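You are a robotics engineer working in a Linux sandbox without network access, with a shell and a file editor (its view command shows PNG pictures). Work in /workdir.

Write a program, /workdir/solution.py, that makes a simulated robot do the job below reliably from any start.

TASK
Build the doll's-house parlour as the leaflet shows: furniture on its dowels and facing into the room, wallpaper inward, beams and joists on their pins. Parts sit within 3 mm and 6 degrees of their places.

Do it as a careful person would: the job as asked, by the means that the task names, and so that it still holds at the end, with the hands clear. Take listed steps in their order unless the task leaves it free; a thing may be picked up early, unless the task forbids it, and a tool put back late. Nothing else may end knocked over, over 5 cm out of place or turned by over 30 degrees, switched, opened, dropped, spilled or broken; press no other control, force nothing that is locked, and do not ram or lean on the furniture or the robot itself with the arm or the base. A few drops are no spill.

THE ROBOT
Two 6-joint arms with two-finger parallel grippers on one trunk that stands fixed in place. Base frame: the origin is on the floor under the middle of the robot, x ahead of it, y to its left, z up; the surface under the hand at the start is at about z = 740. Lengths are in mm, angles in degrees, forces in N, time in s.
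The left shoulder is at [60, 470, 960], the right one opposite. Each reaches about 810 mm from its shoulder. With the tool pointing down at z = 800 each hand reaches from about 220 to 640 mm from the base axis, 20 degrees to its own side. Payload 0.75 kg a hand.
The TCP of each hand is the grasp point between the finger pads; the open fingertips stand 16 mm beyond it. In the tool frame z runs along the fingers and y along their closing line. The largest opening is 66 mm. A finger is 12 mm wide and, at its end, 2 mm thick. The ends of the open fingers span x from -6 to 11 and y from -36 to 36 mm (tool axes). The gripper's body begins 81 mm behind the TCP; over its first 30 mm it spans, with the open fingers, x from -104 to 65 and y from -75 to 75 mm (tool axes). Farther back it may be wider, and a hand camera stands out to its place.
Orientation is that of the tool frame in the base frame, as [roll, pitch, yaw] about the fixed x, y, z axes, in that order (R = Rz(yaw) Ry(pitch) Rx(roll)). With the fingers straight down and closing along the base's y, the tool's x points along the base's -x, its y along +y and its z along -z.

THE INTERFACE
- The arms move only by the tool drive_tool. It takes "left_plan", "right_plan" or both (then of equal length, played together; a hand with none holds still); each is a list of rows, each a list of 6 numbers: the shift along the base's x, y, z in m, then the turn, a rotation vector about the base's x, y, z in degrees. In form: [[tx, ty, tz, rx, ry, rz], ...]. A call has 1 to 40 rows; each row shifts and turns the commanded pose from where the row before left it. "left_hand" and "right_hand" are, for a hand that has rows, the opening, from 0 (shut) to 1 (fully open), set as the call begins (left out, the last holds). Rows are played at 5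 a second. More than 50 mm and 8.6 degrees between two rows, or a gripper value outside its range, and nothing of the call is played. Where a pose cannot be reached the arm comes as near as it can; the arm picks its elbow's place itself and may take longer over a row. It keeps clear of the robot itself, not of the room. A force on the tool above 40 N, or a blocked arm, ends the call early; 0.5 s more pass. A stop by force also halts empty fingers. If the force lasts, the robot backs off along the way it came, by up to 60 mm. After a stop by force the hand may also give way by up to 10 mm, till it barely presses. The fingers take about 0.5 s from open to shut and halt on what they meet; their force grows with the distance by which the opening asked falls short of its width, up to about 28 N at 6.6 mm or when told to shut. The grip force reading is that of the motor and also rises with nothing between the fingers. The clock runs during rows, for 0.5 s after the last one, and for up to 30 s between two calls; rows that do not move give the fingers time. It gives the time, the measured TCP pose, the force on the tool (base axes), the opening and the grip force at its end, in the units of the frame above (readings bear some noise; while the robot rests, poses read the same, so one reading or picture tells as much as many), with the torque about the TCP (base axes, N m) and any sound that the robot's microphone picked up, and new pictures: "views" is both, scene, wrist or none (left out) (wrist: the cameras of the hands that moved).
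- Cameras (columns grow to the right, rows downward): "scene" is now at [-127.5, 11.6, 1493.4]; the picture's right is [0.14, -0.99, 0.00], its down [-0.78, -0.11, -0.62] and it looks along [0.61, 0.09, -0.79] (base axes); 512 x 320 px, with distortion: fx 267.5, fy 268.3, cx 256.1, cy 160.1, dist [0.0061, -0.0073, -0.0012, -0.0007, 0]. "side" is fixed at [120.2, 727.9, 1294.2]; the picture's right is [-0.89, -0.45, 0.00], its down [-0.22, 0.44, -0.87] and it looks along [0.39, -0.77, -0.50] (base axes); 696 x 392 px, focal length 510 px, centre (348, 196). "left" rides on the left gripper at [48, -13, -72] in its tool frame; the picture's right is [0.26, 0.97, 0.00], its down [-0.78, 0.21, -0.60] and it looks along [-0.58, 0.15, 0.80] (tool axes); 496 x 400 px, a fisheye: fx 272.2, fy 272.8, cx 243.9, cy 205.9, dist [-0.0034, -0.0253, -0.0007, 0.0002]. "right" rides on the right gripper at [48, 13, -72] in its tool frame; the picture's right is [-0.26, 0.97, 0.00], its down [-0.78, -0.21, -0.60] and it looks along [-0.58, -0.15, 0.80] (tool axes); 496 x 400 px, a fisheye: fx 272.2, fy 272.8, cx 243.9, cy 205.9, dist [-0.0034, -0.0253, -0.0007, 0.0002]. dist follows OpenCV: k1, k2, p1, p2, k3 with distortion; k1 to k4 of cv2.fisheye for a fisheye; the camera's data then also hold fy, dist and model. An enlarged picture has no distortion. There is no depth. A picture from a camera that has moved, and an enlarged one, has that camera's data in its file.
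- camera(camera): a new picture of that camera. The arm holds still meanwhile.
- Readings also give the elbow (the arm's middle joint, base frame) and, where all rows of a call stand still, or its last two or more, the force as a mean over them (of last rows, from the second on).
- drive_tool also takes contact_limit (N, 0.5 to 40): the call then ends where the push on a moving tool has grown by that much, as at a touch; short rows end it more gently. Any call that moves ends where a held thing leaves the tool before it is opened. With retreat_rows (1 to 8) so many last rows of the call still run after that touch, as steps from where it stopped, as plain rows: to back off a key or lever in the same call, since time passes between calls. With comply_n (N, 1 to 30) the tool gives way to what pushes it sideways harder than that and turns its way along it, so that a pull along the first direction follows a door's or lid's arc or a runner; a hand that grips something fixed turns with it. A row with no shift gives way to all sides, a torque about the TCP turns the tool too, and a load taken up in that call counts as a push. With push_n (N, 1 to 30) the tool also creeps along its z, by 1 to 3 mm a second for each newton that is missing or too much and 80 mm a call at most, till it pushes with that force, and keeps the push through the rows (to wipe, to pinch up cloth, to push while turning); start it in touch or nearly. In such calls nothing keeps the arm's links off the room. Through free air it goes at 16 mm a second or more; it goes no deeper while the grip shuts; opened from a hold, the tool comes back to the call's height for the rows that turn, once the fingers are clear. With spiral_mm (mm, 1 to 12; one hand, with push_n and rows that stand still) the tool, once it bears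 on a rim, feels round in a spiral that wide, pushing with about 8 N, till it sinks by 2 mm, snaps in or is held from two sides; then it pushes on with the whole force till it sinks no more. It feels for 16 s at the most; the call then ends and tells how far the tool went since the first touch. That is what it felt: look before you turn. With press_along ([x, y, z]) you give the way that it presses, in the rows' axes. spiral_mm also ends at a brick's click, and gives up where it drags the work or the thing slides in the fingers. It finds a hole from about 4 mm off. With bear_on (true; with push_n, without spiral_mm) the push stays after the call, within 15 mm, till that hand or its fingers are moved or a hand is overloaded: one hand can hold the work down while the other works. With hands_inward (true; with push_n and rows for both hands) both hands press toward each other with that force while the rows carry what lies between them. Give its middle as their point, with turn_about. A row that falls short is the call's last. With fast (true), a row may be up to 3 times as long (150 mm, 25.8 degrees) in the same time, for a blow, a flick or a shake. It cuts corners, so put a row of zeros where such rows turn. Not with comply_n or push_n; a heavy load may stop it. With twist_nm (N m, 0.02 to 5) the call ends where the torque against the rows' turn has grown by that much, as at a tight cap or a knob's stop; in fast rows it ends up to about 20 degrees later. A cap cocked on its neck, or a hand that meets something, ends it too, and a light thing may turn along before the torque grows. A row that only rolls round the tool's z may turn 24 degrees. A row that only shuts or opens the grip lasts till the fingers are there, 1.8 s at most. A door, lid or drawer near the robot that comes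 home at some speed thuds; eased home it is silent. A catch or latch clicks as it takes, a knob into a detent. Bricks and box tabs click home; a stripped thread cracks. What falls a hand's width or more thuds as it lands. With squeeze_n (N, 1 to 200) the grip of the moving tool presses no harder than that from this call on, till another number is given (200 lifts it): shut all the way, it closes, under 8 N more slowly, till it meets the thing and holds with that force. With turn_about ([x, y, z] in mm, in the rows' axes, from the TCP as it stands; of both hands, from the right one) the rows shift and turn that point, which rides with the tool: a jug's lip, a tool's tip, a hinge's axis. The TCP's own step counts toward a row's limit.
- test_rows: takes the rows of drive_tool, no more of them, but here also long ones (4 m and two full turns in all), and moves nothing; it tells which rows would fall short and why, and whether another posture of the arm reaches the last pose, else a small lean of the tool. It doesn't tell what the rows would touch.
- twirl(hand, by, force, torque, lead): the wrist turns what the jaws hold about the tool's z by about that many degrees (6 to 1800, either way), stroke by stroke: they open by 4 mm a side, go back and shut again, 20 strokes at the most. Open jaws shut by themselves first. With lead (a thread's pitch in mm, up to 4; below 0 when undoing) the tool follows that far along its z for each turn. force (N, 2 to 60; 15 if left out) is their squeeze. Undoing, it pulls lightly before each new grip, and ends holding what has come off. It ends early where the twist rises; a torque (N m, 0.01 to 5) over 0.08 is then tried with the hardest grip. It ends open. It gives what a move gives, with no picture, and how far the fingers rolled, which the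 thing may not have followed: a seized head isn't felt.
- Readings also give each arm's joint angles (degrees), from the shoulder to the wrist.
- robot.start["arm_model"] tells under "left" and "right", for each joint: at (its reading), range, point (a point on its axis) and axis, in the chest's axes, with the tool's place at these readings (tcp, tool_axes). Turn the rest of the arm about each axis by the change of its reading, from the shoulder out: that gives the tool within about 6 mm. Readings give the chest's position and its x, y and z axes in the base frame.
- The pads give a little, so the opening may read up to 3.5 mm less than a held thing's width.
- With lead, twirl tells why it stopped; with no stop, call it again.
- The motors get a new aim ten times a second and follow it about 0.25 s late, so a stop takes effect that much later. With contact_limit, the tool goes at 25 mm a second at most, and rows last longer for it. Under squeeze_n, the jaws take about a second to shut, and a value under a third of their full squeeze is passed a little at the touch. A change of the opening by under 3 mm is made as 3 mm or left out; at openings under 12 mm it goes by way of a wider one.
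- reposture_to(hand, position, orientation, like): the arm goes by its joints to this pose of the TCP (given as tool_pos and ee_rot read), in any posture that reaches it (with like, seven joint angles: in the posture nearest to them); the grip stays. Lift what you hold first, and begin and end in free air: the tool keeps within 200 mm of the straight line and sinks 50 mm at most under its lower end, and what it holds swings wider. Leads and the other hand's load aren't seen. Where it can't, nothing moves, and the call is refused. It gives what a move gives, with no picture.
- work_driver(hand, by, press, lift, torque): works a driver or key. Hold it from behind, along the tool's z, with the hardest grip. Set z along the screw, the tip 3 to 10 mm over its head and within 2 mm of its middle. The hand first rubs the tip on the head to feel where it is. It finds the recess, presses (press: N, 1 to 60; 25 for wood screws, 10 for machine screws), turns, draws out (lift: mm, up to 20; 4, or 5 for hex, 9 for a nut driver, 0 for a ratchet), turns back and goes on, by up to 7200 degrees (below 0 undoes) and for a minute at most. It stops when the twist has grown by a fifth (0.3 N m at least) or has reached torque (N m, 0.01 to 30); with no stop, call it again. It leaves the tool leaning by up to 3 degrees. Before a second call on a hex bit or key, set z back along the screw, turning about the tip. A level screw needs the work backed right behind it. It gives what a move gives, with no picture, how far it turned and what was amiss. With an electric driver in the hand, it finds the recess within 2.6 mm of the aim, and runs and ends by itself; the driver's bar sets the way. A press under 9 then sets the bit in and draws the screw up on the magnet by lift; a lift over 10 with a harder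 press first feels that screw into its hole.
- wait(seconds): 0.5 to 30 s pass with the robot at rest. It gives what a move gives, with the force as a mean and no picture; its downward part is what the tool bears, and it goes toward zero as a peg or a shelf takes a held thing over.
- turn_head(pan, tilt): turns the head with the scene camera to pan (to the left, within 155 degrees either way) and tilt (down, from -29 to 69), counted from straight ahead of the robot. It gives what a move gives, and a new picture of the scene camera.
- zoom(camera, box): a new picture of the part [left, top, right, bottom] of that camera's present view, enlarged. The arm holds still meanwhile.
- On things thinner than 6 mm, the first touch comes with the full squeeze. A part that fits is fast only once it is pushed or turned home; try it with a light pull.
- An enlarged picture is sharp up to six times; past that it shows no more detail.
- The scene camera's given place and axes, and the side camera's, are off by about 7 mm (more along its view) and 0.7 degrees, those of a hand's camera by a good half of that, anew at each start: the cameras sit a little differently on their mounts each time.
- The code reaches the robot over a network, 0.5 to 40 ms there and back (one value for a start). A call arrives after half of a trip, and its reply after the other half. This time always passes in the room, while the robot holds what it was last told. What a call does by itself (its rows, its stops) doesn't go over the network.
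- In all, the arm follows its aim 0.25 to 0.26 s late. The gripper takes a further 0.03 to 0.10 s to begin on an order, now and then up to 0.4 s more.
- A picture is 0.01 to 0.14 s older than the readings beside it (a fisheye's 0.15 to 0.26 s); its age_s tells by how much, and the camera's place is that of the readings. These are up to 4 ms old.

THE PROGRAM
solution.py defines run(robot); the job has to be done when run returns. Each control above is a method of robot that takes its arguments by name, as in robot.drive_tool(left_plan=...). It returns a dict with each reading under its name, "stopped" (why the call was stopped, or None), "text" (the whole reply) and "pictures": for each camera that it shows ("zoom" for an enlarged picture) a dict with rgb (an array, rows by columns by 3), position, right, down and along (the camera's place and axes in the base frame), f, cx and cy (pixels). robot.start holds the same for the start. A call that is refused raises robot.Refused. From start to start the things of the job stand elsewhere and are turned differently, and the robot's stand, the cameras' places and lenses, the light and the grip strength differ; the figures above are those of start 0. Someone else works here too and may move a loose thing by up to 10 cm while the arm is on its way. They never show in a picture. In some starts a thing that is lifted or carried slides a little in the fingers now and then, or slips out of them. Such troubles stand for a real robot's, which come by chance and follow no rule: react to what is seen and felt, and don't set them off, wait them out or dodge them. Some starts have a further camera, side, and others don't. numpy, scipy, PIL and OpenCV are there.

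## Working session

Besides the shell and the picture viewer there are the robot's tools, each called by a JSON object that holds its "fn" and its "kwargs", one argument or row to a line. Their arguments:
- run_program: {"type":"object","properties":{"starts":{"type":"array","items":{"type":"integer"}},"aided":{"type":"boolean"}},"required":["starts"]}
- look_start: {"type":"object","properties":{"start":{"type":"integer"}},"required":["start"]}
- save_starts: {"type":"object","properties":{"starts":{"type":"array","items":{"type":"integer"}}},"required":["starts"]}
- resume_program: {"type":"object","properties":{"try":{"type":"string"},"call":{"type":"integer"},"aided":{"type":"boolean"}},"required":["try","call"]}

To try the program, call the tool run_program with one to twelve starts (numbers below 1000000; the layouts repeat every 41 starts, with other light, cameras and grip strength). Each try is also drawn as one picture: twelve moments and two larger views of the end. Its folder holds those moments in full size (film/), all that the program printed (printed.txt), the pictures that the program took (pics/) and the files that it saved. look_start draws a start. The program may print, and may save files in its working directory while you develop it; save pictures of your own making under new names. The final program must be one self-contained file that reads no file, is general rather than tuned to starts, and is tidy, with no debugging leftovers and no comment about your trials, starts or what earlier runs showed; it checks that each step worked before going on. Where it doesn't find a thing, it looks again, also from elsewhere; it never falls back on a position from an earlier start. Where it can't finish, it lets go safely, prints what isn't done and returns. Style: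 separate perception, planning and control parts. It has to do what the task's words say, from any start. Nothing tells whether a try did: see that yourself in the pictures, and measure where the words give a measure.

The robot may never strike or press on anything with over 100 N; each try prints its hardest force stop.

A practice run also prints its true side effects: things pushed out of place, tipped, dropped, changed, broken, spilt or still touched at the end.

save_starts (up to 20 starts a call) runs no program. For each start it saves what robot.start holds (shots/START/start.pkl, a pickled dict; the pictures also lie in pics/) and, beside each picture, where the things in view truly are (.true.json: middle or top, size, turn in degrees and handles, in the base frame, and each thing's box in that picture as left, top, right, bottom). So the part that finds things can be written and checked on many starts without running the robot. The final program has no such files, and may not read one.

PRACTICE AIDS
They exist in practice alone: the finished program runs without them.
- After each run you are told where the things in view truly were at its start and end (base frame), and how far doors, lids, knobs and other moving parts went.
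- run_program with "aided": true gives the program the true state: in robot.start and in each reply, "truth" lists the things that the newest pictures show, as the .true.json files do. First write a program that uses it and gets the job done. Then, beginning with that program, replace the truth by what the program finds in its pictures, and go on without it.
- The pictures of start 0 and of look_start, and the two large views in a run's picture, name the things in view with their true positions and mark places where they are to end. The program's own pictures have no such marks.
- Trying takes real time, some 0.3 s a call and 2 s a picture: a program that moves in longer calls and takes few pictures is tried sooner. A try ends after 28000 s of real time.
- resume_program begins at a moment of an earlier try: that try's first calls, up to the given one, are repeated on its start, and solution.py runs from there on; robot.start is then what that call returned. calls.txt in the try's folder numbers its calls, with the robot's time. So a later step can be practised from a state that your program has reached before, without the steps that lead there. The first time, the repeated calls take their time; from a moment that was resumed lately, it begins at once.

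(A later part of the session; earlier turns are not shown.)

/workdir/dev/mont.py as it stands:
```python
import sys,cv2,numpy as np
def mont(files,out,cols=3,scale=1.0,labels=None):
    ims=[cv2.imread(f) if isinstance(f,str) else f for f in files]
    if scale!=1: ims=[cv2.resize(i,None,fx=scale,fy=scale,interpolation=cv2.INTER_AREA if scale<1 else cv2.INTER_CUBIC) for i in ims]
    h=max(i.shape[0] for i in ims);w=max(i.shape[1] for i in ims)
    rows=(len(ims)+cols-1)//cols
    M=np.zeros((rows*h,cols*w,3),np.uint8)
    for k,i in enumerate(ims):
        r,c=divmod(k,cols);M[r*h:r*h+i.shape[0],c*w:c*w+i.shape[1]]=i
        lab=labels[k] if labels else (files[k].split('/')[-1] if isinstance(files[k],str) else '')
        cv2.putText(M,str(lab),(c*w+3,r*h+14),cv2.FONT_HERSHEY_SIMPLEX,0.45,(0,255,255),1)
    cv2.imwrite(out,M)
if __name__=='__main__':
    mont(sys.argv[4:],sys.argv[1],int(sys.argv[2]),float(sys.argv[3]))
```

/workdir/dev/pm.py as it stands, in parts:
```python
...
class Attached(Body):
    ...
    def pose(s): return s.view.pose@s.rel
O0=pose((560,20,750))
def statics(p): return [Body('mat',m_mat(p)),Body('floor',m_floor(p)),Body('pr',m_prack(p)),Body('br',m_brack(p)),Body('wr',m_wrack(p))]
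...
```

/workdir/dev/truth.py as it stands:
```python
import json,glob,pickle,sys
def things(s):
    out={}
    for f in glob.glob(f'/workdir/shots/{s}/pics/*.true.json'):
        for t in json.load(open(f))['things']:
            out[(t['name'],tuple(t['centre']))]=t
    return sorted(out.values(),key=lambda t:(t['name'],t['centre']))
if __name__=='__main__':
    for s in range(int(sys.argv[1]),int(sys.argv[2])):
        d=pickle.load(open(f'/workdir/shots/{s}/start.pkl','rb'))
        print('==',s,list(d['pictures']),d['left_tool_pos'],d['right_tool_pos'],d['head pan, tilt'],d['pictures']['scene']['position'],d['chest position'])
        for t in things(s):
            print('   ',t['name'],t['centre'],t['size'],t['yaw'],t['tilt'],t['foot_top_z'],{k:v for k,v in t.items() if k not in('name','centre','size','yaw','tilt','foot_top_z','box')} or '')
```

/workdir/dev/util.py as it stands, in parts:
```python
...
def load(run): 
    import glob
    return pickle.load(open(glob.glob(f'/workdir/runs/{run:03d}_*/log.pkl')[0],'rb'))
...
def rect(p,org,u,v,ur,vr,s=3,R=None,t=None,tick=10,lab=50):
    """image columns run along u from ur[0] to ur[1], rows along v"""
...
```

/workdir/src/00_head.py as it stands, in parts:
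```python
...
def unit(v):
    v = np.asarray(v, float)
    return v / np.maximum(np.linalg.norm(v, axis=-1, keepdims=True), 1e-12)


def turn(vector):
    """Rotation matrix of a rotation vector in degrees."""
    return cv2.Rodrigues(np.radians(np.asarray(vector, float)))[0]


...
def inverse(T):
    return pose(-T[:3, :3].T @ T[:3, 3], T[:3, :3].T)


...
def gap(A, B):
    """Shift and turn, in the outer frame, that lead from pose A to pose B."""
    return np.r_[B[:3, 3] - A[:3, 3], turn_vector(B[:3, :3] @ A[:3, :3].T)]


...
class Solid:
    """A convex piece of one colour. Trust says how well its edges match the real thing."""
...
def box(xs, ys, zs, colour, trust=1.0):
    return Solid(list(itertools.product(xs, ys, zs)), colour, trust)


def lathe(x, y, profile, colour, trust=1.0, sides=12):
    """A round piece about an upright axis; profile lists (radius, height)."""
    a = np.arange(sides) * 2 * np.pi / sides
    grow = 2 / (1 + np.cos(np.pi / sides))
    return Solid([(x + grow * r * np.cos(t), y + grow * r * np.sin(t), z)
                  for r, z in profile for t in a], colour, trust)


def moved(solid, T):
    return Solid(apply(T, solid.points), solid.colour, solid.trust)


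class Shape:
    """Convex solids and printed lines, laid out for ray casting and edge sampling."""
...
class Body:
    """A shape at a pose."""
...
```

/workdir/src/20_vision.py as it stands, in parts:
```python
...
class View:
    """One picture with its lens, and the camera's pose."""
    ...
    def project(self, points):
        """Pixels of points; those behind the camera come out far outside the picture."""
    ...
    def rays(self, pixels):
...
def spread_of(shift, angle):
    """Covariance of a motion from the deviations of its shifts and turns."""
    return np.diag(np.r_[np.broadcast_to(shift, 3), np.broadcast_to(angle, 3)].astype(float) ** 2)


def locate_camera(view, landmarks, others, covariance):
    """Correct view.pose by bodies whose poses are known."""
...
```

```bash
cd /workdir; cat dev/f4.py | head -50; python3 - <<'E'
import sys; sys.path.insert(0,'dev')
import pickle,numpy as np
d=pickle.load(open('shots/0/start.pkl','rb'))
for k,p in d['pictures'].items(): print(k,{a:b for a,b in p.items() if a!='rgb'})
E
```

```text
from ba import *
import pickle
FK=['fx0','fx1','fy0','fy1','gx0','gx1','gy0','gy1']
groups=[]
def mk(p,d,h):
    v=View(p);v.pose=inverse(toolpose(d,h))@v.read_pose;v.op=d[h+'_opening'];v.pic=p;return v
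R7=pics(load(7))
groups.append(([mk(p,d,'left') for t,k,p,d in R7[:10]],4,.4));groups.append(([mk(p,d,'right') for t,k,p,d in R7[10:20]],4,.4))
R8=pics(load(8))
for i in(0,2,3,5): groups.append(([mk(R8[i][2],R8[i][3],'left')],8,2.5))
for s in range(1,30):
    d=pickle.load(open(f'../shots/{s}/start.pkl','rb'))
    for h in('left','right'): groups.append(([mk(d['pictures'][h],d,h)],4,.4))
def fingers(v,S): return [Body('f',S[s],pose((0,s*v.op/2,0))) for s in(-1,1)]
tot=[np.eye(4) for g in groups]
for it,w in enumerate((0,2,1.5,1,1,0,1,.8,.8)):
    D={s:derivs(lambda p:m_finger(p,s),FK) for s in(-1,1)};S={s:D[s][0] for s in D}
    if w==0:
        for gi,(vs,a,b) in enumerate(groups):
            def move(M):
                for v in vs: v.pose=inverse(M)@v.pose
                tot[gi]=inverse(M)@tot[gi]
            k=1 if it==0 else .3
            f=align(lambda:[Outline(v,fingers(v,S)) for v in vs],move,vs[0].pose[:3,3].copy() if b<1 else np.zeros(3),spread_of(a*k,b*k))
        continue
    n=8+6*len(groups);Hm=np.zeros((n,n));g=np.zeros(n);T=[]
    for gi,(vs,a,b) in enumerate(groups):
        piv=vs[0].pose[:3,3].copy() if b<1 else np.zeros(3);ii=np.r_[np.arange(8),8+6*gi+np.arange(6)]
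        for v in vs:
            B=fingers(v,S);o=Outline(v,B,(),3);o.search(int(3*w+3));pl,su=o.match(np.zeros(len(o)),w)
            J=np.zeros((len(o),14));J[:,8:]=-o.jacobian(piv)
            for j,s in enumerate((-1,1)):
                m=o.owner==j;e=o.source[m,0].astype(int);t=o.source[m,1:]
                for k,(dp,_) in D[s][1].items(): J[m,FK.index(k)]=((dp[S[s].edges[e,0]]*(1-t)+dp[S[s].edges[e,1]]*t)*o.gradient[m]).sum(1)
            W=su*o.trust/w**2*np.where(o.points[:,2]>-28,1,0)*np.where(np.isnan(o.step[:,0]),1,.2)
            Hm[np.ix_(ii,ii)]+=J.T@(J*W[:,None]);g[ii]+=J.T@(W*pl);T.append((su.sum(),len(o),(su*pl**2).sum()))
        pr=1/np.array([a]*3+[b]*3,float)**2;Hm[ii[8:],ii[8:]]+=pr;g[ii[8:]]-=pr*twist_of(tot[gi],apply(inverse(tot[gi]),piv))
    x=np.linalg.solve(Hm+1e-2*np.eye(n),g)
    for i,k in enumerate(FK): P[k]+=x[i]
    for gi,(vs,a,b) in enumerate(groups):
        M=motion(x[8+6*gi:14+6*gi],vs[0].pose[:3,3].copy() if b<1 else np.zeros(3));tot[gi]=M@tot[gi]
        for v in vs: v.pose=M@v.pose
    t=np.sum(T,0);print('share %.3f rms %.3f'%(t[0]/t[1],np.sqrt(t[2]/t[0])),{k:round(P[k],2) for k in FK})
E_=np.array([twist_of(tot[gi],apply(inverse(tot[gi]),g[0][0].pose[:3,3])) for gi,g in enumerate(groups)])
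print(E_[:6]);print('left',E_[6::2].mean(0),E_[6::2].std(0));print('right',E_[7::2].mean(0),E_[7::2].std(0))
saveP()
S={s:m_finger(P,s) for s in(-1,1)}
vs=[groups[0][0][1],groups[0][0][5],groups[1][0][1],groups[0][0][7],groups[3][0][0],groups[4][0][0]]
mont([gam(draw(v,[Outline(v,fingers(v,S),(),5)],1)) for v in vs],'/workdir/v/m.png',3)
scene {'position': array([-127.5,   11.6, 1493.4]), 'right': array([ 0.145 , -0.9894,  0.    ]), 'down': array([-0.7773, -0.1139, -0.6187]), 'along': array([ 0.6122,  0.0897, -0.7856]), 'f': 267.5, 'cx': 256.1, 'cy': 160.1, 'fy': 268.3, 'dist': array([ 0.0061, -0.0073, -0.0012, -0.0007,  0.    ]), 'model': 'radial', 'age_s': 0.045}
right {'position': array([ 266.7, -151.8, 1112.8]), 'right': array([ 0.251 ,  0.9678, -0.0178]), 'down': array([ 0.7857, -0.193 ,  0.5877]), 'along': array([ 0.5654, -0.1615, -0.8089]), 'f': 272.2, 'cx': 243.9, 'cy': 205.9, 'fy': 272.8, 'dist': array([-0.0034, -0.0253, -0.0007,  0.0002]), 'model': 'fisheye', 'age_s': 0.22}
left {'position': array([ 269.5,  144.3, 1139.9]), 'right': array([-0.2529,  0.9673,  0.0205]), 'down': array([0.7869, 0.1933, 0.586 ]), 'along': array([ 0.5629,  0.1643, -0.81  ]), 'f': 272.2, 'cx': 243.9, 'cy': 205.9, 'fy': 272.8, 'dist': array([-0.0034, -0.0253, -0.0007,  0.0002]), 'model': 'fisheye', 'age_s': 0.157}
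side {'position': array([ 120.2,  727.9, 1294.2]), 'right': array([-0.8914, -0.4533,  0.    ]), 'down': array([-0.2249,  0.4424, -0.8682]), 'along': array([ 0.3935, -0.7739, -0.4963]), 'f': 510.2, 'cx': 348.0, 'cy': 196.0, 'age_s': 0.038}
```

```bash
cd /workdir; cat > dev/lf.py <<'E'
import sys; sys.path.insert(0,'dev')
from pm import *
import pickle
from truth import things
ims=[]
for s in (0,1,2,5,9,13):
    d=pickle.load(open(f'shots/{s}/start.pkl','rb'));w=[t for t in things(s) if 'post' in t['name']]
    O=pose((w[0]['centre'][0]+145,w[0]['centre'][1]-194,750))
    out=[]
    for k in('scene','side'):
        v=View(d['pictures'][k]);v.pose=inverse(O)@v.pose
        f=locate_camera(v,statics(P),[],spread_of(7,.7))
        im=v.rgb[...,::-1].astype(np.uint8).copy()
        a=np.radians(20)
        for (x0,z0),(x1,z1) in [((160,-10),(240,210))]:
            c=[(x0,-160,z0),(x0,160,z0),(x1,160,z1),(x1,-160,z1)]
            cv2.polylines(im,[v.project(c).astype(int)],True,(0,0,255))
        c=[(-215,-560,-10),(-215,560,-10),(420,560,-10),(420,-560,-10)]
        cv2.polylines(im,[v.project(np.vstack([np.linspace(c[i],c[(i+1)%4],20) for i in range(4)])).astype(int).clip(-2000,2000)],True,(255,0,0))
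        out.append(im if k=='scene' else cv2.resize(im,(568,320)))
    ims.append(np.hstack(out))
mont(ims,'v/m.png',2,0.9)
E
python3 dev/lf.py
```

```text
(no output)
```

View /workdir/v/m.png

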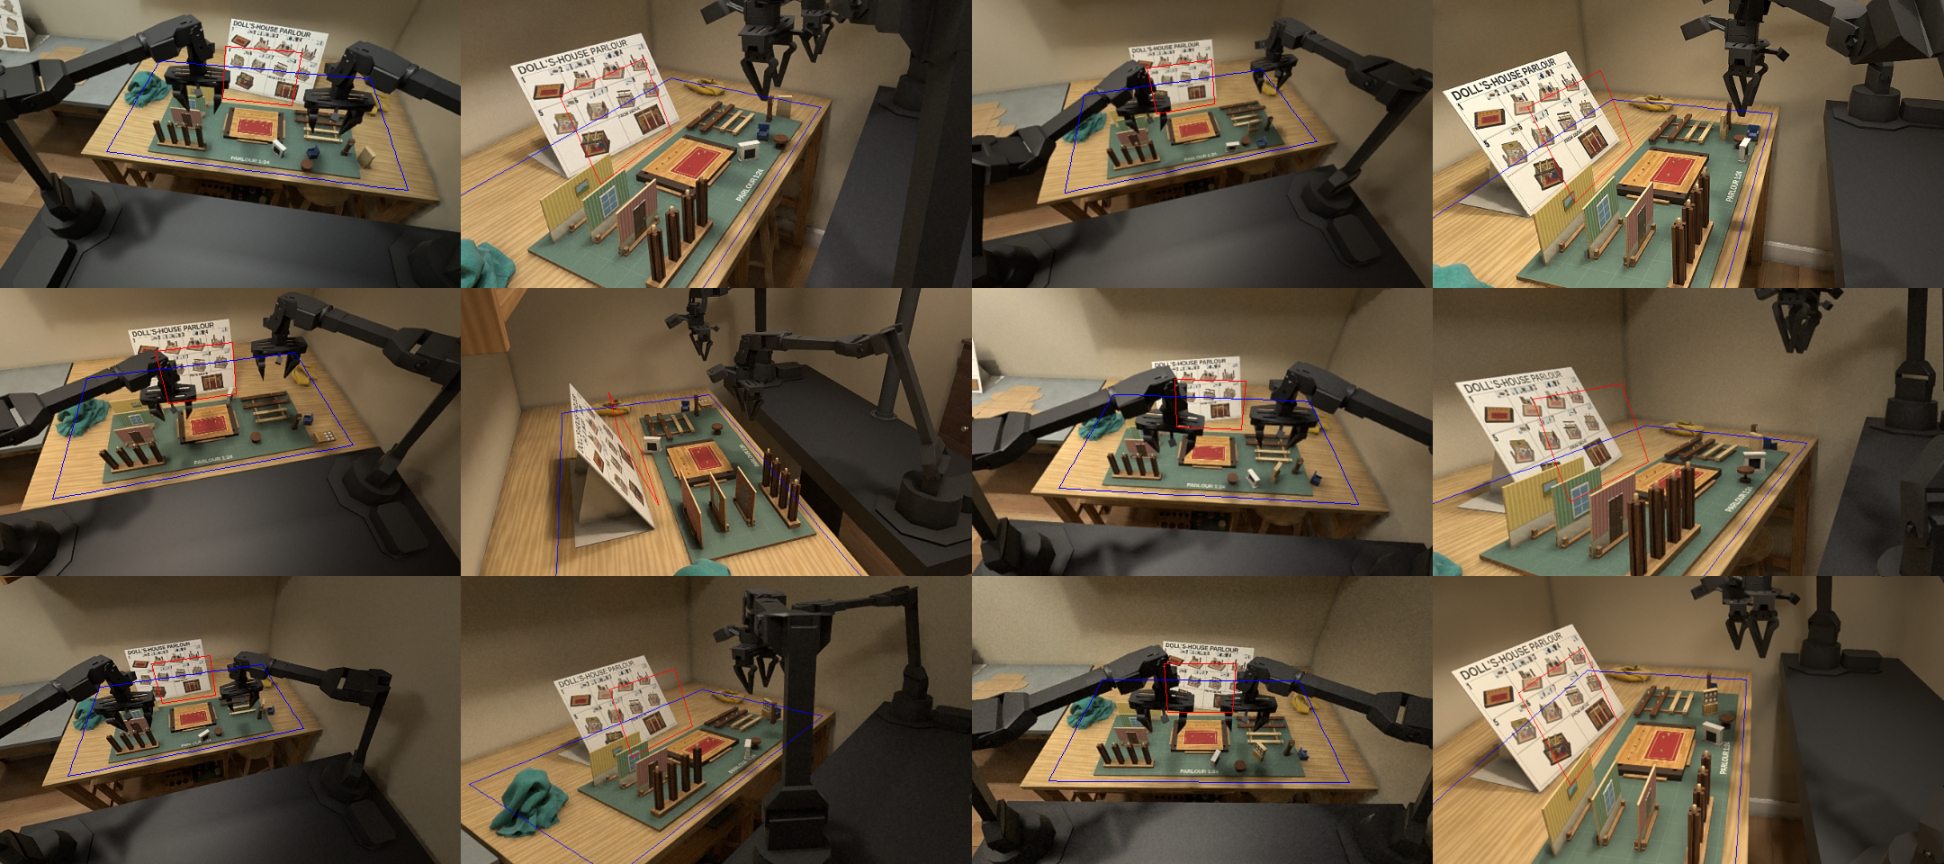

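```bash
cd /workdir; cat > dev/lf2.py <<'E'
import sys; sys.path.insert(0,'dev')
from pm import *
import pickle
d=pickle.load(open('shots/0/start.pkl','rb'));V={}
for k in('scene','side'):
    v=View(d['pictures'][k]);v.pose=inverse(O0)@v.pose;locate_camera(v,statics(P),[],spread_of(7,.7));V[k]=v
def gz(k,p,z):
    r=V[k].rays(np.array(p,float));o=V[k].pose[:3,3];return o+r*(z-o[2])/r[2]
def tri(a,b):
    A=np.zeros((3,3));B=np.zeros(3)
    for k,p in(('scene',a),('side',b)):
        r=V[k].rays(np.array(p,float));M=np.eye(3)-np.outer(r,r);A+=M;B+=M@V[k].pose[:3,3]
    return np.linalg.solve(A,B)
print(gz('side',(305,162),-10),gz('side',(146,243),-10),tri((255,21),(68,88)),tri((364,37),(245,46)))
print(gz('scene',(91,173),-10),gz('scene',(487,226),-10),gz('side',(500,139),-10),gz('side',(436,308),-10))
E
python3 dev/lf2.py
```

```text
[ 165.99 -252.1   -10.  ] [249.61 180.1  -10.  ] [379.61 162.47 259.78] [ 319.65 -254.22  253.79]
[-246.46  645.02  -10.  ] [-249.58 -646.89  -10.  ] [-227.57 -621.24  -10.  ] [-286.19   99.94  -10.  ]
```

```bash
cd /workdir; cat > dev/lf.py <<'E'
import sys; sys.path.insert(0,'dev')
from pm import *
import pickle
from truth import things
ims=[]
for s in range(0,30,2):
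    d=pickle.load(open(f'shots/{s}/start.pkl','rb'));w=[t for t in things(s) if 'post' in t['name']]
    O=pose((w[0]['centre'][0]+145,w[0]['centre'][1]-194,750))
    v=View(d['pictures']['scene']);v.pose=inverse(O)@v.pose
    f=locate_camera(v,statics(P),[],spread_of(7,.7))
    v.pic=d['pictures']['scene']
    im=rect(v.pic,(0,0,-10),(0,-1,0),(-1,0,0),(-700,700),(-400,300),0.35,v.pose[:3,:3],v.pose[:3,3],50,200)
    cv2.line(im,(0,int(250*.35)),(490,int(250*.35)),(0,0,255));cv2.line(im,(0,int(650*.35)),(490,int(650*.35)),(0,0,255))
    ims.append(im)
mont(ims,'v/m.png',4,1,labels=list(range(0,30,2)))
E
python3 dev/lf.py
```

```text
(no output)
```

View /workdir/v/m.png

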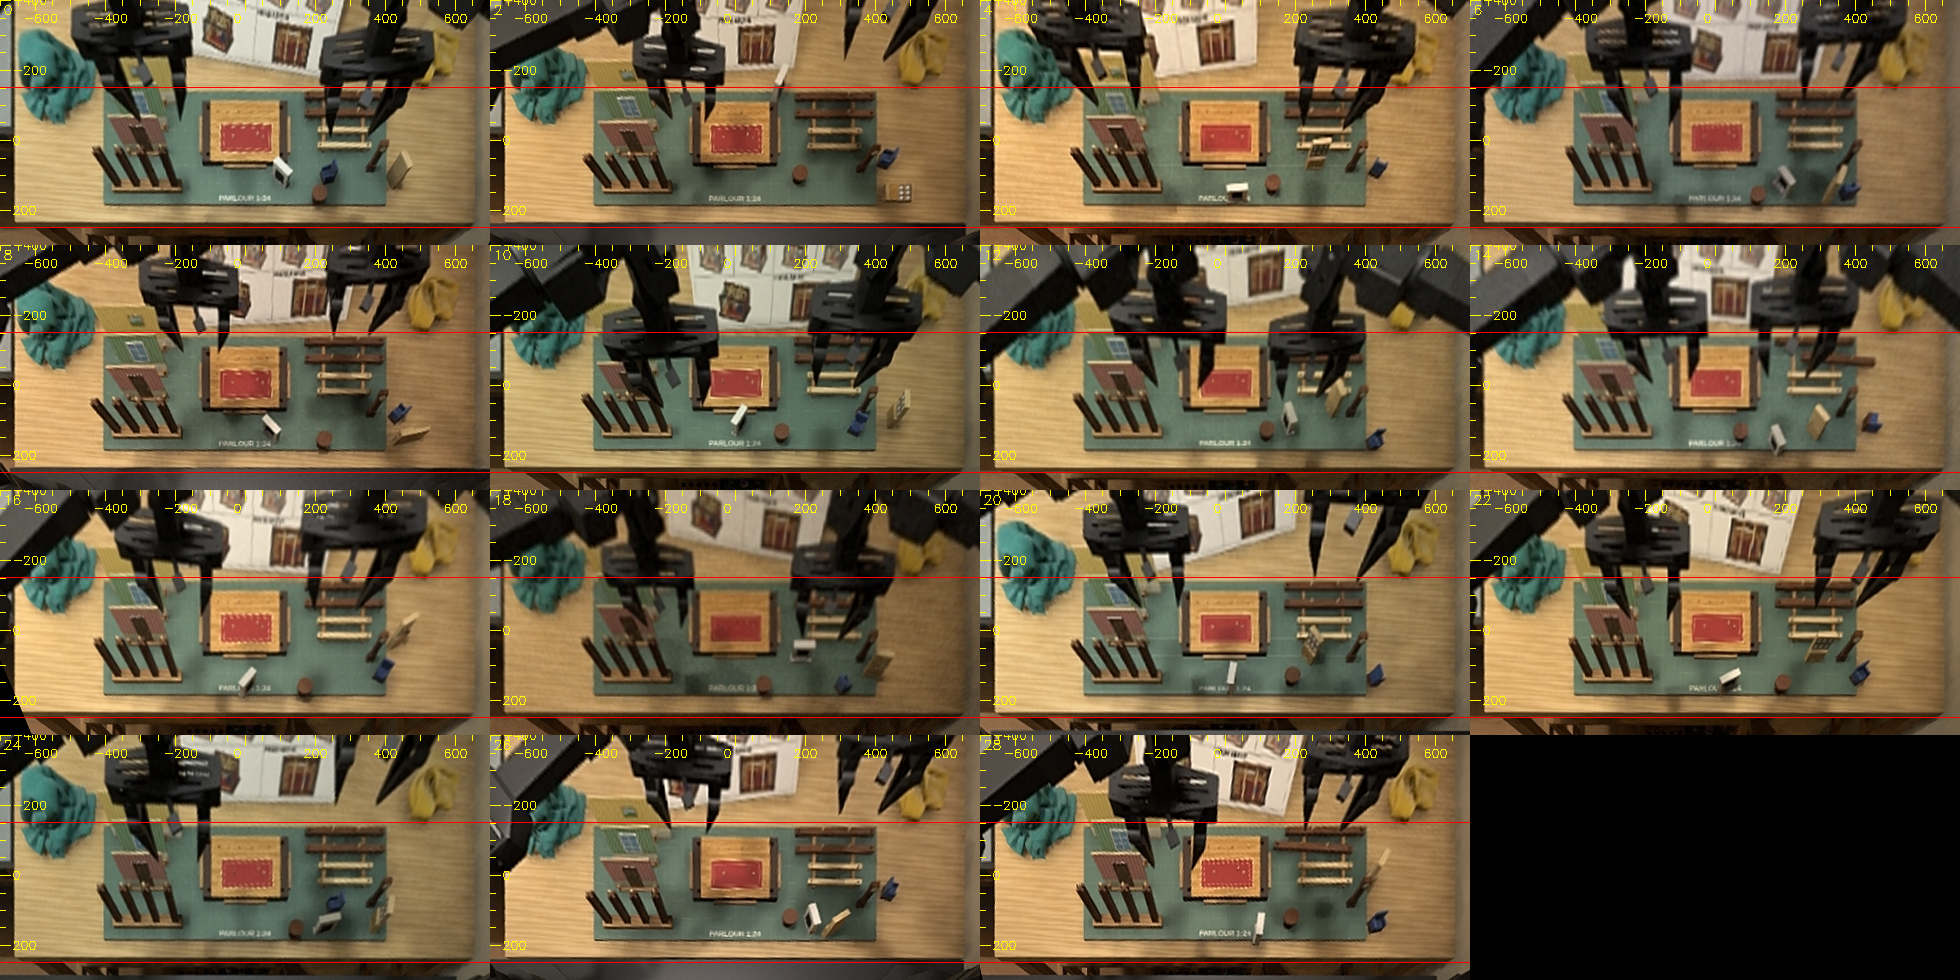

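```bash
cd /workdir; cat > src/10_models.py <<'E'


# ======================================================================================
# Models. The kit frame has its origin under the middle of the parlour floor, on the mat,
# with x to the back of the room and y to its left. A part's own frame has x along its
# long side and its front towards -y, with the origin in the middle of its foot.
# ======================================================================================

GREEN, BENCH, PINE, OAK, DARK = (98, 128, 108), (205, 165, 110), (190, 140, 88), (200, 145, 75), (68, 54, 50)
RUG, CREAM, BLACK, DOWEL, WALNUT = (165, 52, 52), (225, 195, 135), (24, 22, 20), (205, 170, 115), (92, 56, 38)
PALE, STONE, BLUE, DEAL, RUBBER = (230, 195, 135), (205, 200, 190), (62, 78, 135), (195, 150, 90), (30, 27, 25)

FLOOR_TOP, BENCH_TOP = 18.0, -10.0
MAT_X, MAT_Y = (-190.0, 130.0), (-400.0, 400.0)
SOCKETS = [(x, y) for x in (65, -65) for y in (100, -100)]
POST_HEIGHT, WALL_HEIGHT, BEAM_HEIGHT = 110.0, 108.0, 9.5


def both(size):
    return np.array([-size, size], float)


def peg(x, y, z, radius, height, trust):
    return lathe(x, y, [(radius, z), (radius, z + height - 1.3), (radius - 0.9, z + height)], DOWEL, trust)


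def patch(x, y, z, radius, colour):
    return lathe(x, y, [(radius, z), (radius, z + 0.05)], colour, 0.4)


def dial(x, y, z, radius, colour):
    return moved(patch(0, 0, 0, radius, colour), pose((x, y, z), turn(90 * X)))


def cushion(xs, ys, zs, bevel=1.5):
    spans = [(min(s), max(s)) for s in (xs, ys, zs)]
    points = [p for k in range(3) for p in itertools.product(
        *[(low, high) if j == k else (low + bevel, high - bevel) for j, (low, high) in enumerate(spans)])]
    return Solid(points, BLUE, 0.6)


def mat_shape():
    lines = [[(x, MAT_Y[0], 0), (x, MAT_Y[1], 0)] for x in 50 * np.arange(-3, 4) - 30.55]
    lines += [[(MAT_X[0], y, 0), (MAT_X[1], y, 0)] for y in 50 * np.arange(-7, 8) - 0.42]
    return Shape([box((-190, 129.2), both(399.85), (-0.05, 0), GREEN),
                  box((-189.99, 129.19), both(399.84), (BENCH_TOP, -0.02), (150, 95, 50)),
                  box((-240, 420), both(640), (-40, BENCH_TOP), BENCH, 1e-9)], lines)


DOWELS = [(52, 74), (52, 48), (52, 18), (52, -18), (53, -63), (-18, 32), (-8.84, -34.63), (-19.16, -49.37)]


def floor_shape():
    top = FLOOR_TOP - 0.15
    solids = [box(both(83.1), both(118), (0, top), DARK), box(both(83.11), both(94.75), (top - 0.01, top + 0.02), OAK),
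              box((-59.9, 19.8), (-76, 68.5), (top, top + 0.04), CREAM, 0.3),
              box((-58, 17.9), (-74.1, 66.6), (top, top + 0.06), RUG)]
    solids += [box(x + both(5.2), y + both(5.2), (top, top + 0.03), BLACK, 0.5) for x, y in SOCKETS]
    solids += [peg(x, y, top, 2.45, 6.6, 0.5) for x, y in DOWELS]
    for side in (-1, 1):
        solids += [box(side * np.array([84.1, 92]), both(60), (0, 7.5), PINE),
                   box(both(50), side * np.array([119, 127]), (0, 7.5), PINE)]
    border = [(x, y, top + 0.06) for x, y in ((-49.6, -65.7), (9.5, -65.7), (9.5, 58.2), (-49.6, 58.2))]
    return Shape(solids, [(border[k], border[k - 1]) for k in range(4)])


def wall_rack_shape():
    solids = []
    for x, side in itertools.product((-45.1, 24.8, 94.8), (-1, 1)):
        xs = x + side * np.array([3, 9.9])
        solids.append(box(xs, 272 + both(55.8), (0, 5.3), PINE))
        solids += [box(xs, 272 + end + both(3.8), (5.3, 17.3), PINE) for end in (-50, 50)]
    return Shape(solids)


FIXTURES = [Body("mat", mat_shape()), Body("floor", floor_shape()), Body("wall rack", wall_rack_shape()),
            Body("post rack", Shape([box(-145 + both(16), 272 + both(96), (0, 14), PINE)])),
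            Body("rails", Shape([box((-45, 113.9), y + both(3.9), (0, 7.8), PINE) for y in (-330, -220.3)]))]


def fireplace_shape():
    return Shape([box(both(28), both(8.95), (0, 8.2), STONE), box(both(28), both(8.95), (48.2, 51.8), STONE),
                  box(both(26), (-4.9, 8.94), (38.2, 48.2), STONE), box(both(16), (6.4, 8.93), (8.2, 38.2), (35, 32, 30))]
                 + [box((16 * s, 26 * s), (-4.9, 8.94), (8.2, 38.2), STONE) for s in (-1, 1)])


def dresser_shape():
    return Shape([box(both(23), both(8.9), (0, 36.1), DEAL), box(both(23), (-1.8, 8.9), (36.1, 76.2), DEAL),
                  box(both(23), (-4.85, 8.9), (76.2, 78.9), DEAL),
                  box(both(22.9), (-1.82, -1.8), (36.1, 76.2), (150, 100, 45), 0.3)]
                 + [dial(x, -1.82, z, 5, (215, 195, 160)) for x in (-14.5, 0, 14.5) for z in (47.5, 66)])


def clock_shape():
    return Shape([box(both(10.9), both(7.8), (0, 7.8), WALNUT), box(both(9.9), both(6.6), (7.8, 22), WALNUT),
                  box(both(7.4), (-5.2, 6.2), (22, 64.4), WALNUT), box(both(9.9), both(6.8), (64.4, 84.9), WALNUT),
                  dial(0, -6.8, 74.5, 7.6, (215, 195, 150))])


def armchair_shape():
    return Shape([box(both(16.85), both(15.85), (0, 9.2), WALNUT), cushion(both(11), (-15.75, 9.2), (7.7, 18.6)),
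                  cushion(both(16.8), (9.2, 15.8), (7.7, 43.85))]
                 + [cushion((11 * s, 16.8 * s), (-15.75, 9.2), (7.7, 27.9)) for s in (-1, 1)])


def table_shape():
    return Shape([lathe(0, 0, [(13.65, 0), (13.65, 7.9)], WALNUT, sides=24), lathe(0, 0, [(5.6, 7.9), (5.6, 26)], WALNUT),
                  lathe(0, 0, [(20.95, 26), (20.95, 33)], (120, 72, 48), sides=24)])


def post_shape():
    corners = [box((2.8 * a, 8.75 * a), (2.8 * b, 8.75 * b), (0, POST_HEIGHT + 0.01), WALNUT) for a in (-1, 1) for b in (-1, 1)]
    return Shape(corners + [box(both(4.85), both(4.85), (0, POST_HEIGHT), WALNUT, 0.3), peg(0, 0, POST_HEIGHT, 3, 11, 1),
                            box(both(4.8), both(4.8), (-11, 0), DOWEL)])


def wall_shape(half, paper, fittings):
    """A papered panel; fittings lists (half width, heights, how far proud, colour, trust)."""
    return Shape([box(both(half), both(2), (0, 107.6), (220, 185, 125)),
                  box(both(half + 0.01), (-2.02, -2), (32.9, 107.61), paper),
                  box(both(half + 0.01), (-2.02, -2), (-0.01, 32.9), (200, 190, 165))]
                 + [box(both(w), (-2 - proud, -2), zs, colour, trust) for w, zs, proud, colour, trust in fittings])


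def beam_shape():
    return Shape([box(both(108.8), both(9), (0, BEAM_HEIGHT), (110, 64, 44))]
                 + [peg(x, 0, BEAM_HEIGHT, 2.35, 9.4, 0.6) for x in both(36)]
                 + [patch(x, 0, BEAM_HEIGHT, 3.6, (35, 22, 18)) for x in both(100)])


def joist_shape():
    return Shape([box(both(74), both(6.5), (0, 8.7), PALE)] + [patch(x, 0, 8.7, 2.95, (85, 60, 35)) for x in both(65)])


SHAPES = {
    "fireplace": fireplace_shape(), "dresser": dresser_shape(), "clock": clock_shape(),
    "armchair": armchair_shape(), "table": table_shape(), "post": post_shape(),
    "long wall": wall_shape(94.35, (190, 160, 65), [(17.8, (61.9, 87.6), 1.5, (170, 125, 35), 0.5),
                                                    (15.3, (64.4, 85.1), 1.52, (125, 150, 135), 0.4)]),
    "door wall": wall_shape(59.25, (160, 95, 85), [(18.8, (0.1, 82.5), 0.5, (95, 62, 30), 1)]),
    "window wall": wall_shape(59.25, (105, 135, 80), [(21.9, (34.2, 89.8), 1.5, (205, 200, 185), 1),
                                                      (18.9, (37.7, 86.3), 1.52, (120, 150, 165), 0.4)]),
    "beam": beam_shape(), "joist": joist_shape()}


def slab(z, xs, ys):
    return [(x, y, z) for x in xs for y in ys]


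def finger_shape(side, trust, grow=0.0):
    """One finger in the tool frame, with the hand shut."""
    wider = both(grow)
    tip = slab(16 + grow, wider + (-1.1, 8.9), wider + (-0.1, 1.4))
    knuckle = slab(-34, wider + (-18.7, 18.7), wider + (4.7, 23.4))
    root = (slab(-34.01, wider + (-19.7, 20.7), wider + (4.2, 25)) + slab(-46, wider + (-27, 30), wider + (4, 27))
            + slab(-56, wider + (-27, 30), wider + (4.5, 27)) + slab(-78, (-20, 20), wider + (5, 28)))
    return Shape([Solid(np.array(tip + knuckle) * (1, side, 1), RUBBER, trust),
                  Solid(np.array(root) * (1, side, 1), RUBBER, 0)])


FINGERS = {side: finger_shape(side, 1) for side in (-1, 1)}
FINGER_MASKS = {side: finger_shape(side, 0, 1.2) for side in (-1, 1)}
FULL_OPENING = 66.0
E
cat > src/15_arm.py <<'E'


# The arms. Joint angles q hold six values; all of these functions take stacks of them too.

SIDES = {"left": 1, "right": -1}
SHOULDER = np.array([60.0, 470.0, 960.0])
LINKS = np.array([(0, 0, 0), (59.5, 0, 300), (0, 0, 300), (0, 0, 0), (0, 0, 0), (0, 0, 199.8)])
UPPER_ARM, ELBOW_KINK = np.hypot(59.5, 300), np.degrees(np.arctan2(59.5, 300))
JOINT_LOW, JOINT_HIGH = np.array([-60, -40, 17, -165, 14, -168]), np.array([90, 66, 160, 165, 120, 168])


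def spin(axis, angle):
    """Rotation matrices about the coordinate axis of that index."""
    angle = np.radians(angle)
    R = np.zeros(np.shape(angle) + (3, 3))
    a, b = (axis + 1) % 3, (axis + 2) % 3
    R[..., axis, axis] = 1
    R[..., a, a] = R[..., b, b] = np.cos(angle)
    R[..., b, a], R[..., a, b] = np.sin(angle), -np.sin(angle)
    return R


def link_poses(side, q):
    """Pose of each link at its far end, in the base frame; the last one is the tool's."""
    q = np.asarray(q, float)
    poses = np.tile(np.eye(4), q.shape + (1, 1))
    R, p = np.eye(3), SHOULDER * (1, side, 1)
    for j, axis in enumerate((2, 1, 1, 2, 1, 2)):
        R = R @ spin(axis, q[..., j] * (-side if axis == 2 else 1))
        p = p + R @ LINKS[j]
        poses[..., j, :3, :3], poses[..., j, :3, 3] = R, p
    return poses


def forward(side, q):
    return link_poses(side, q)[..., 5, :, :]


def joint_axes(side, links):
    return np.array([-side * T[:3, 2] if j in (0, 3, 5) else T[:3, 1] for j, T in enumerate(links)])


def joint_motions(side, q, pivot):
    """The twist about pivot that one degree of each joint makes, as columns."""
    links = link_poses(side, q)
    axes, points = joint_axes(side, links), links[[0, 0, 1, 2, 3, 4], :3, 3]
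    return np.c_[np.radians(np.cross(axes, pivot - points)), axes].T


def gravity_levers(side, q):
    """For each joint, the torque of a unit weight at unit distance along upper arm, forearm and hand."""
    links = link_poses(side, q)
    along = np.array([unit(links[1, :3, :3] @ LINKS[1]), links[2, :3, 2], links[5, :3, 2]])
    return joint_axes(side, links) @ np.cross(Z, along).T * (np.arange(6)[:, None] <= (1, 2, 4))


def backward(side, T):
    """Joint angles, with the elbow up, for tool poses; beyond reach the elbow comes out straight."""
    wrist = T[..., :3, 3] - LINKS[5, 2] * T[..., :3, 2] - SHOULDER * (1, side, 1)
    heading = np.degrees(np.arctan2(wrist[..., 1], wrist[..., 0]))
    bend = np.arccos(np.clip(((wrist ** 2).sum(-1) - UPPER_ARM ** 2 - 300 ** 2) / (600 * UPPER_ARM), -1, 1))
    shoulder = np.degrees(np.arctan2(np.hypot(wrist[..., 0], wrist[..., 1]), wrist[..., 2])
                          - np.arctan2(300 * np.sin(bend), UPPER_ARM + 300 * np.cos(bend))) - ELBOW_KINK
    elbow = np.degrees(bend) + ELBOW_KINK
    M = np.swapaxes(spin(2, heading) @ spin(1, shoulder + elbow), -1, -2) @ T[..., :3, :3]
    hand = np.degrees([np.arctan2(M[..., 1, 2], M[..., 0, 2]), np.arccos(np.clip(M[..., 2, 2], -1, 1)),
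                       np.arctan2(M[..., 2, 1], -M[..., 2, 0])])
    return np.stack([-side * heading, shoulder, elbow, -side * hand[0], hand[1], -side * hand[2]], -1)


def within_limits(q, margin=0.0):
    return ((q > JOINT_LOW + margin) & (q < JOINT_HIGH - margin)).all(-1)
E
python3 - <<'E'
exec(open('/workdir/src/00_head.py').read());exec(open('/workdir/src/10_models.py').read());exec(open('/workdir/src/15_arm.py').read())
q=np.array([[50.47,9.54,76.44,.12,95.31,50.23],[30,40,50,-70,40,100]])
for s in(1,-1): print(forward(s,q)[0].round(3),backward(s,forward(s,q)).round(2))
print(gravity_levers(1,q[1]).round(2))
J=joint_motions(1,q[1],forward(1,q[1])[:3,3]);print(np.abs(np.array([gap(forward(1,q[1]),forward(1,q[1]+e*.01))*100 for e in np.eye(6)]).T-J).max())
E
```

```text
[[-1.000000e+00  4.000000e-03 -1.600000e-02  3.162840e+02]
 [ 4.000000e-03  1.000000e+00  1.600000e-02  1.587800e+02]
 [ 1.600000e-02  1.600000e-02 -1.000000e+00  1.067272e+03]
 [ 0.000000e+00  0.000000e+00  0.000000e+00  1.000000e+00]] [[ 50.47   9.54  76.44   0.12  95.31  50.23]
 [ 30.    40.    50.   -70.    40.   100.  ]]
[[-1.000000e+00 -4.000000e-03 -1.600000e-02  3.162840e+02]
 [-4.000000e-03  1.000000e+00 -1.600000e-02 -1.587800e+02]
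 [ 1.600000e-02 -1.600000e-02 -1.000000e+00  1.067272e+03]
 [ 0.000000e+00  0.000000e+00  0.000000e+00  1.000000e+00]] [[ 50.47   9.54  76.44   0.12  95.31  50.23]
 [ 30.    40.    50.   -70.    40.   100.  ]]
[[ 0.    0.    0.  ]
 [ 0.78  1.    0.77]
 [ 0.    1.    0.77]
 [-0.    0.    0.6 ]
 [ 0.    0.    0.26]
 [-0.   -0.   -0.  ]]
0.0010039578225571333
```

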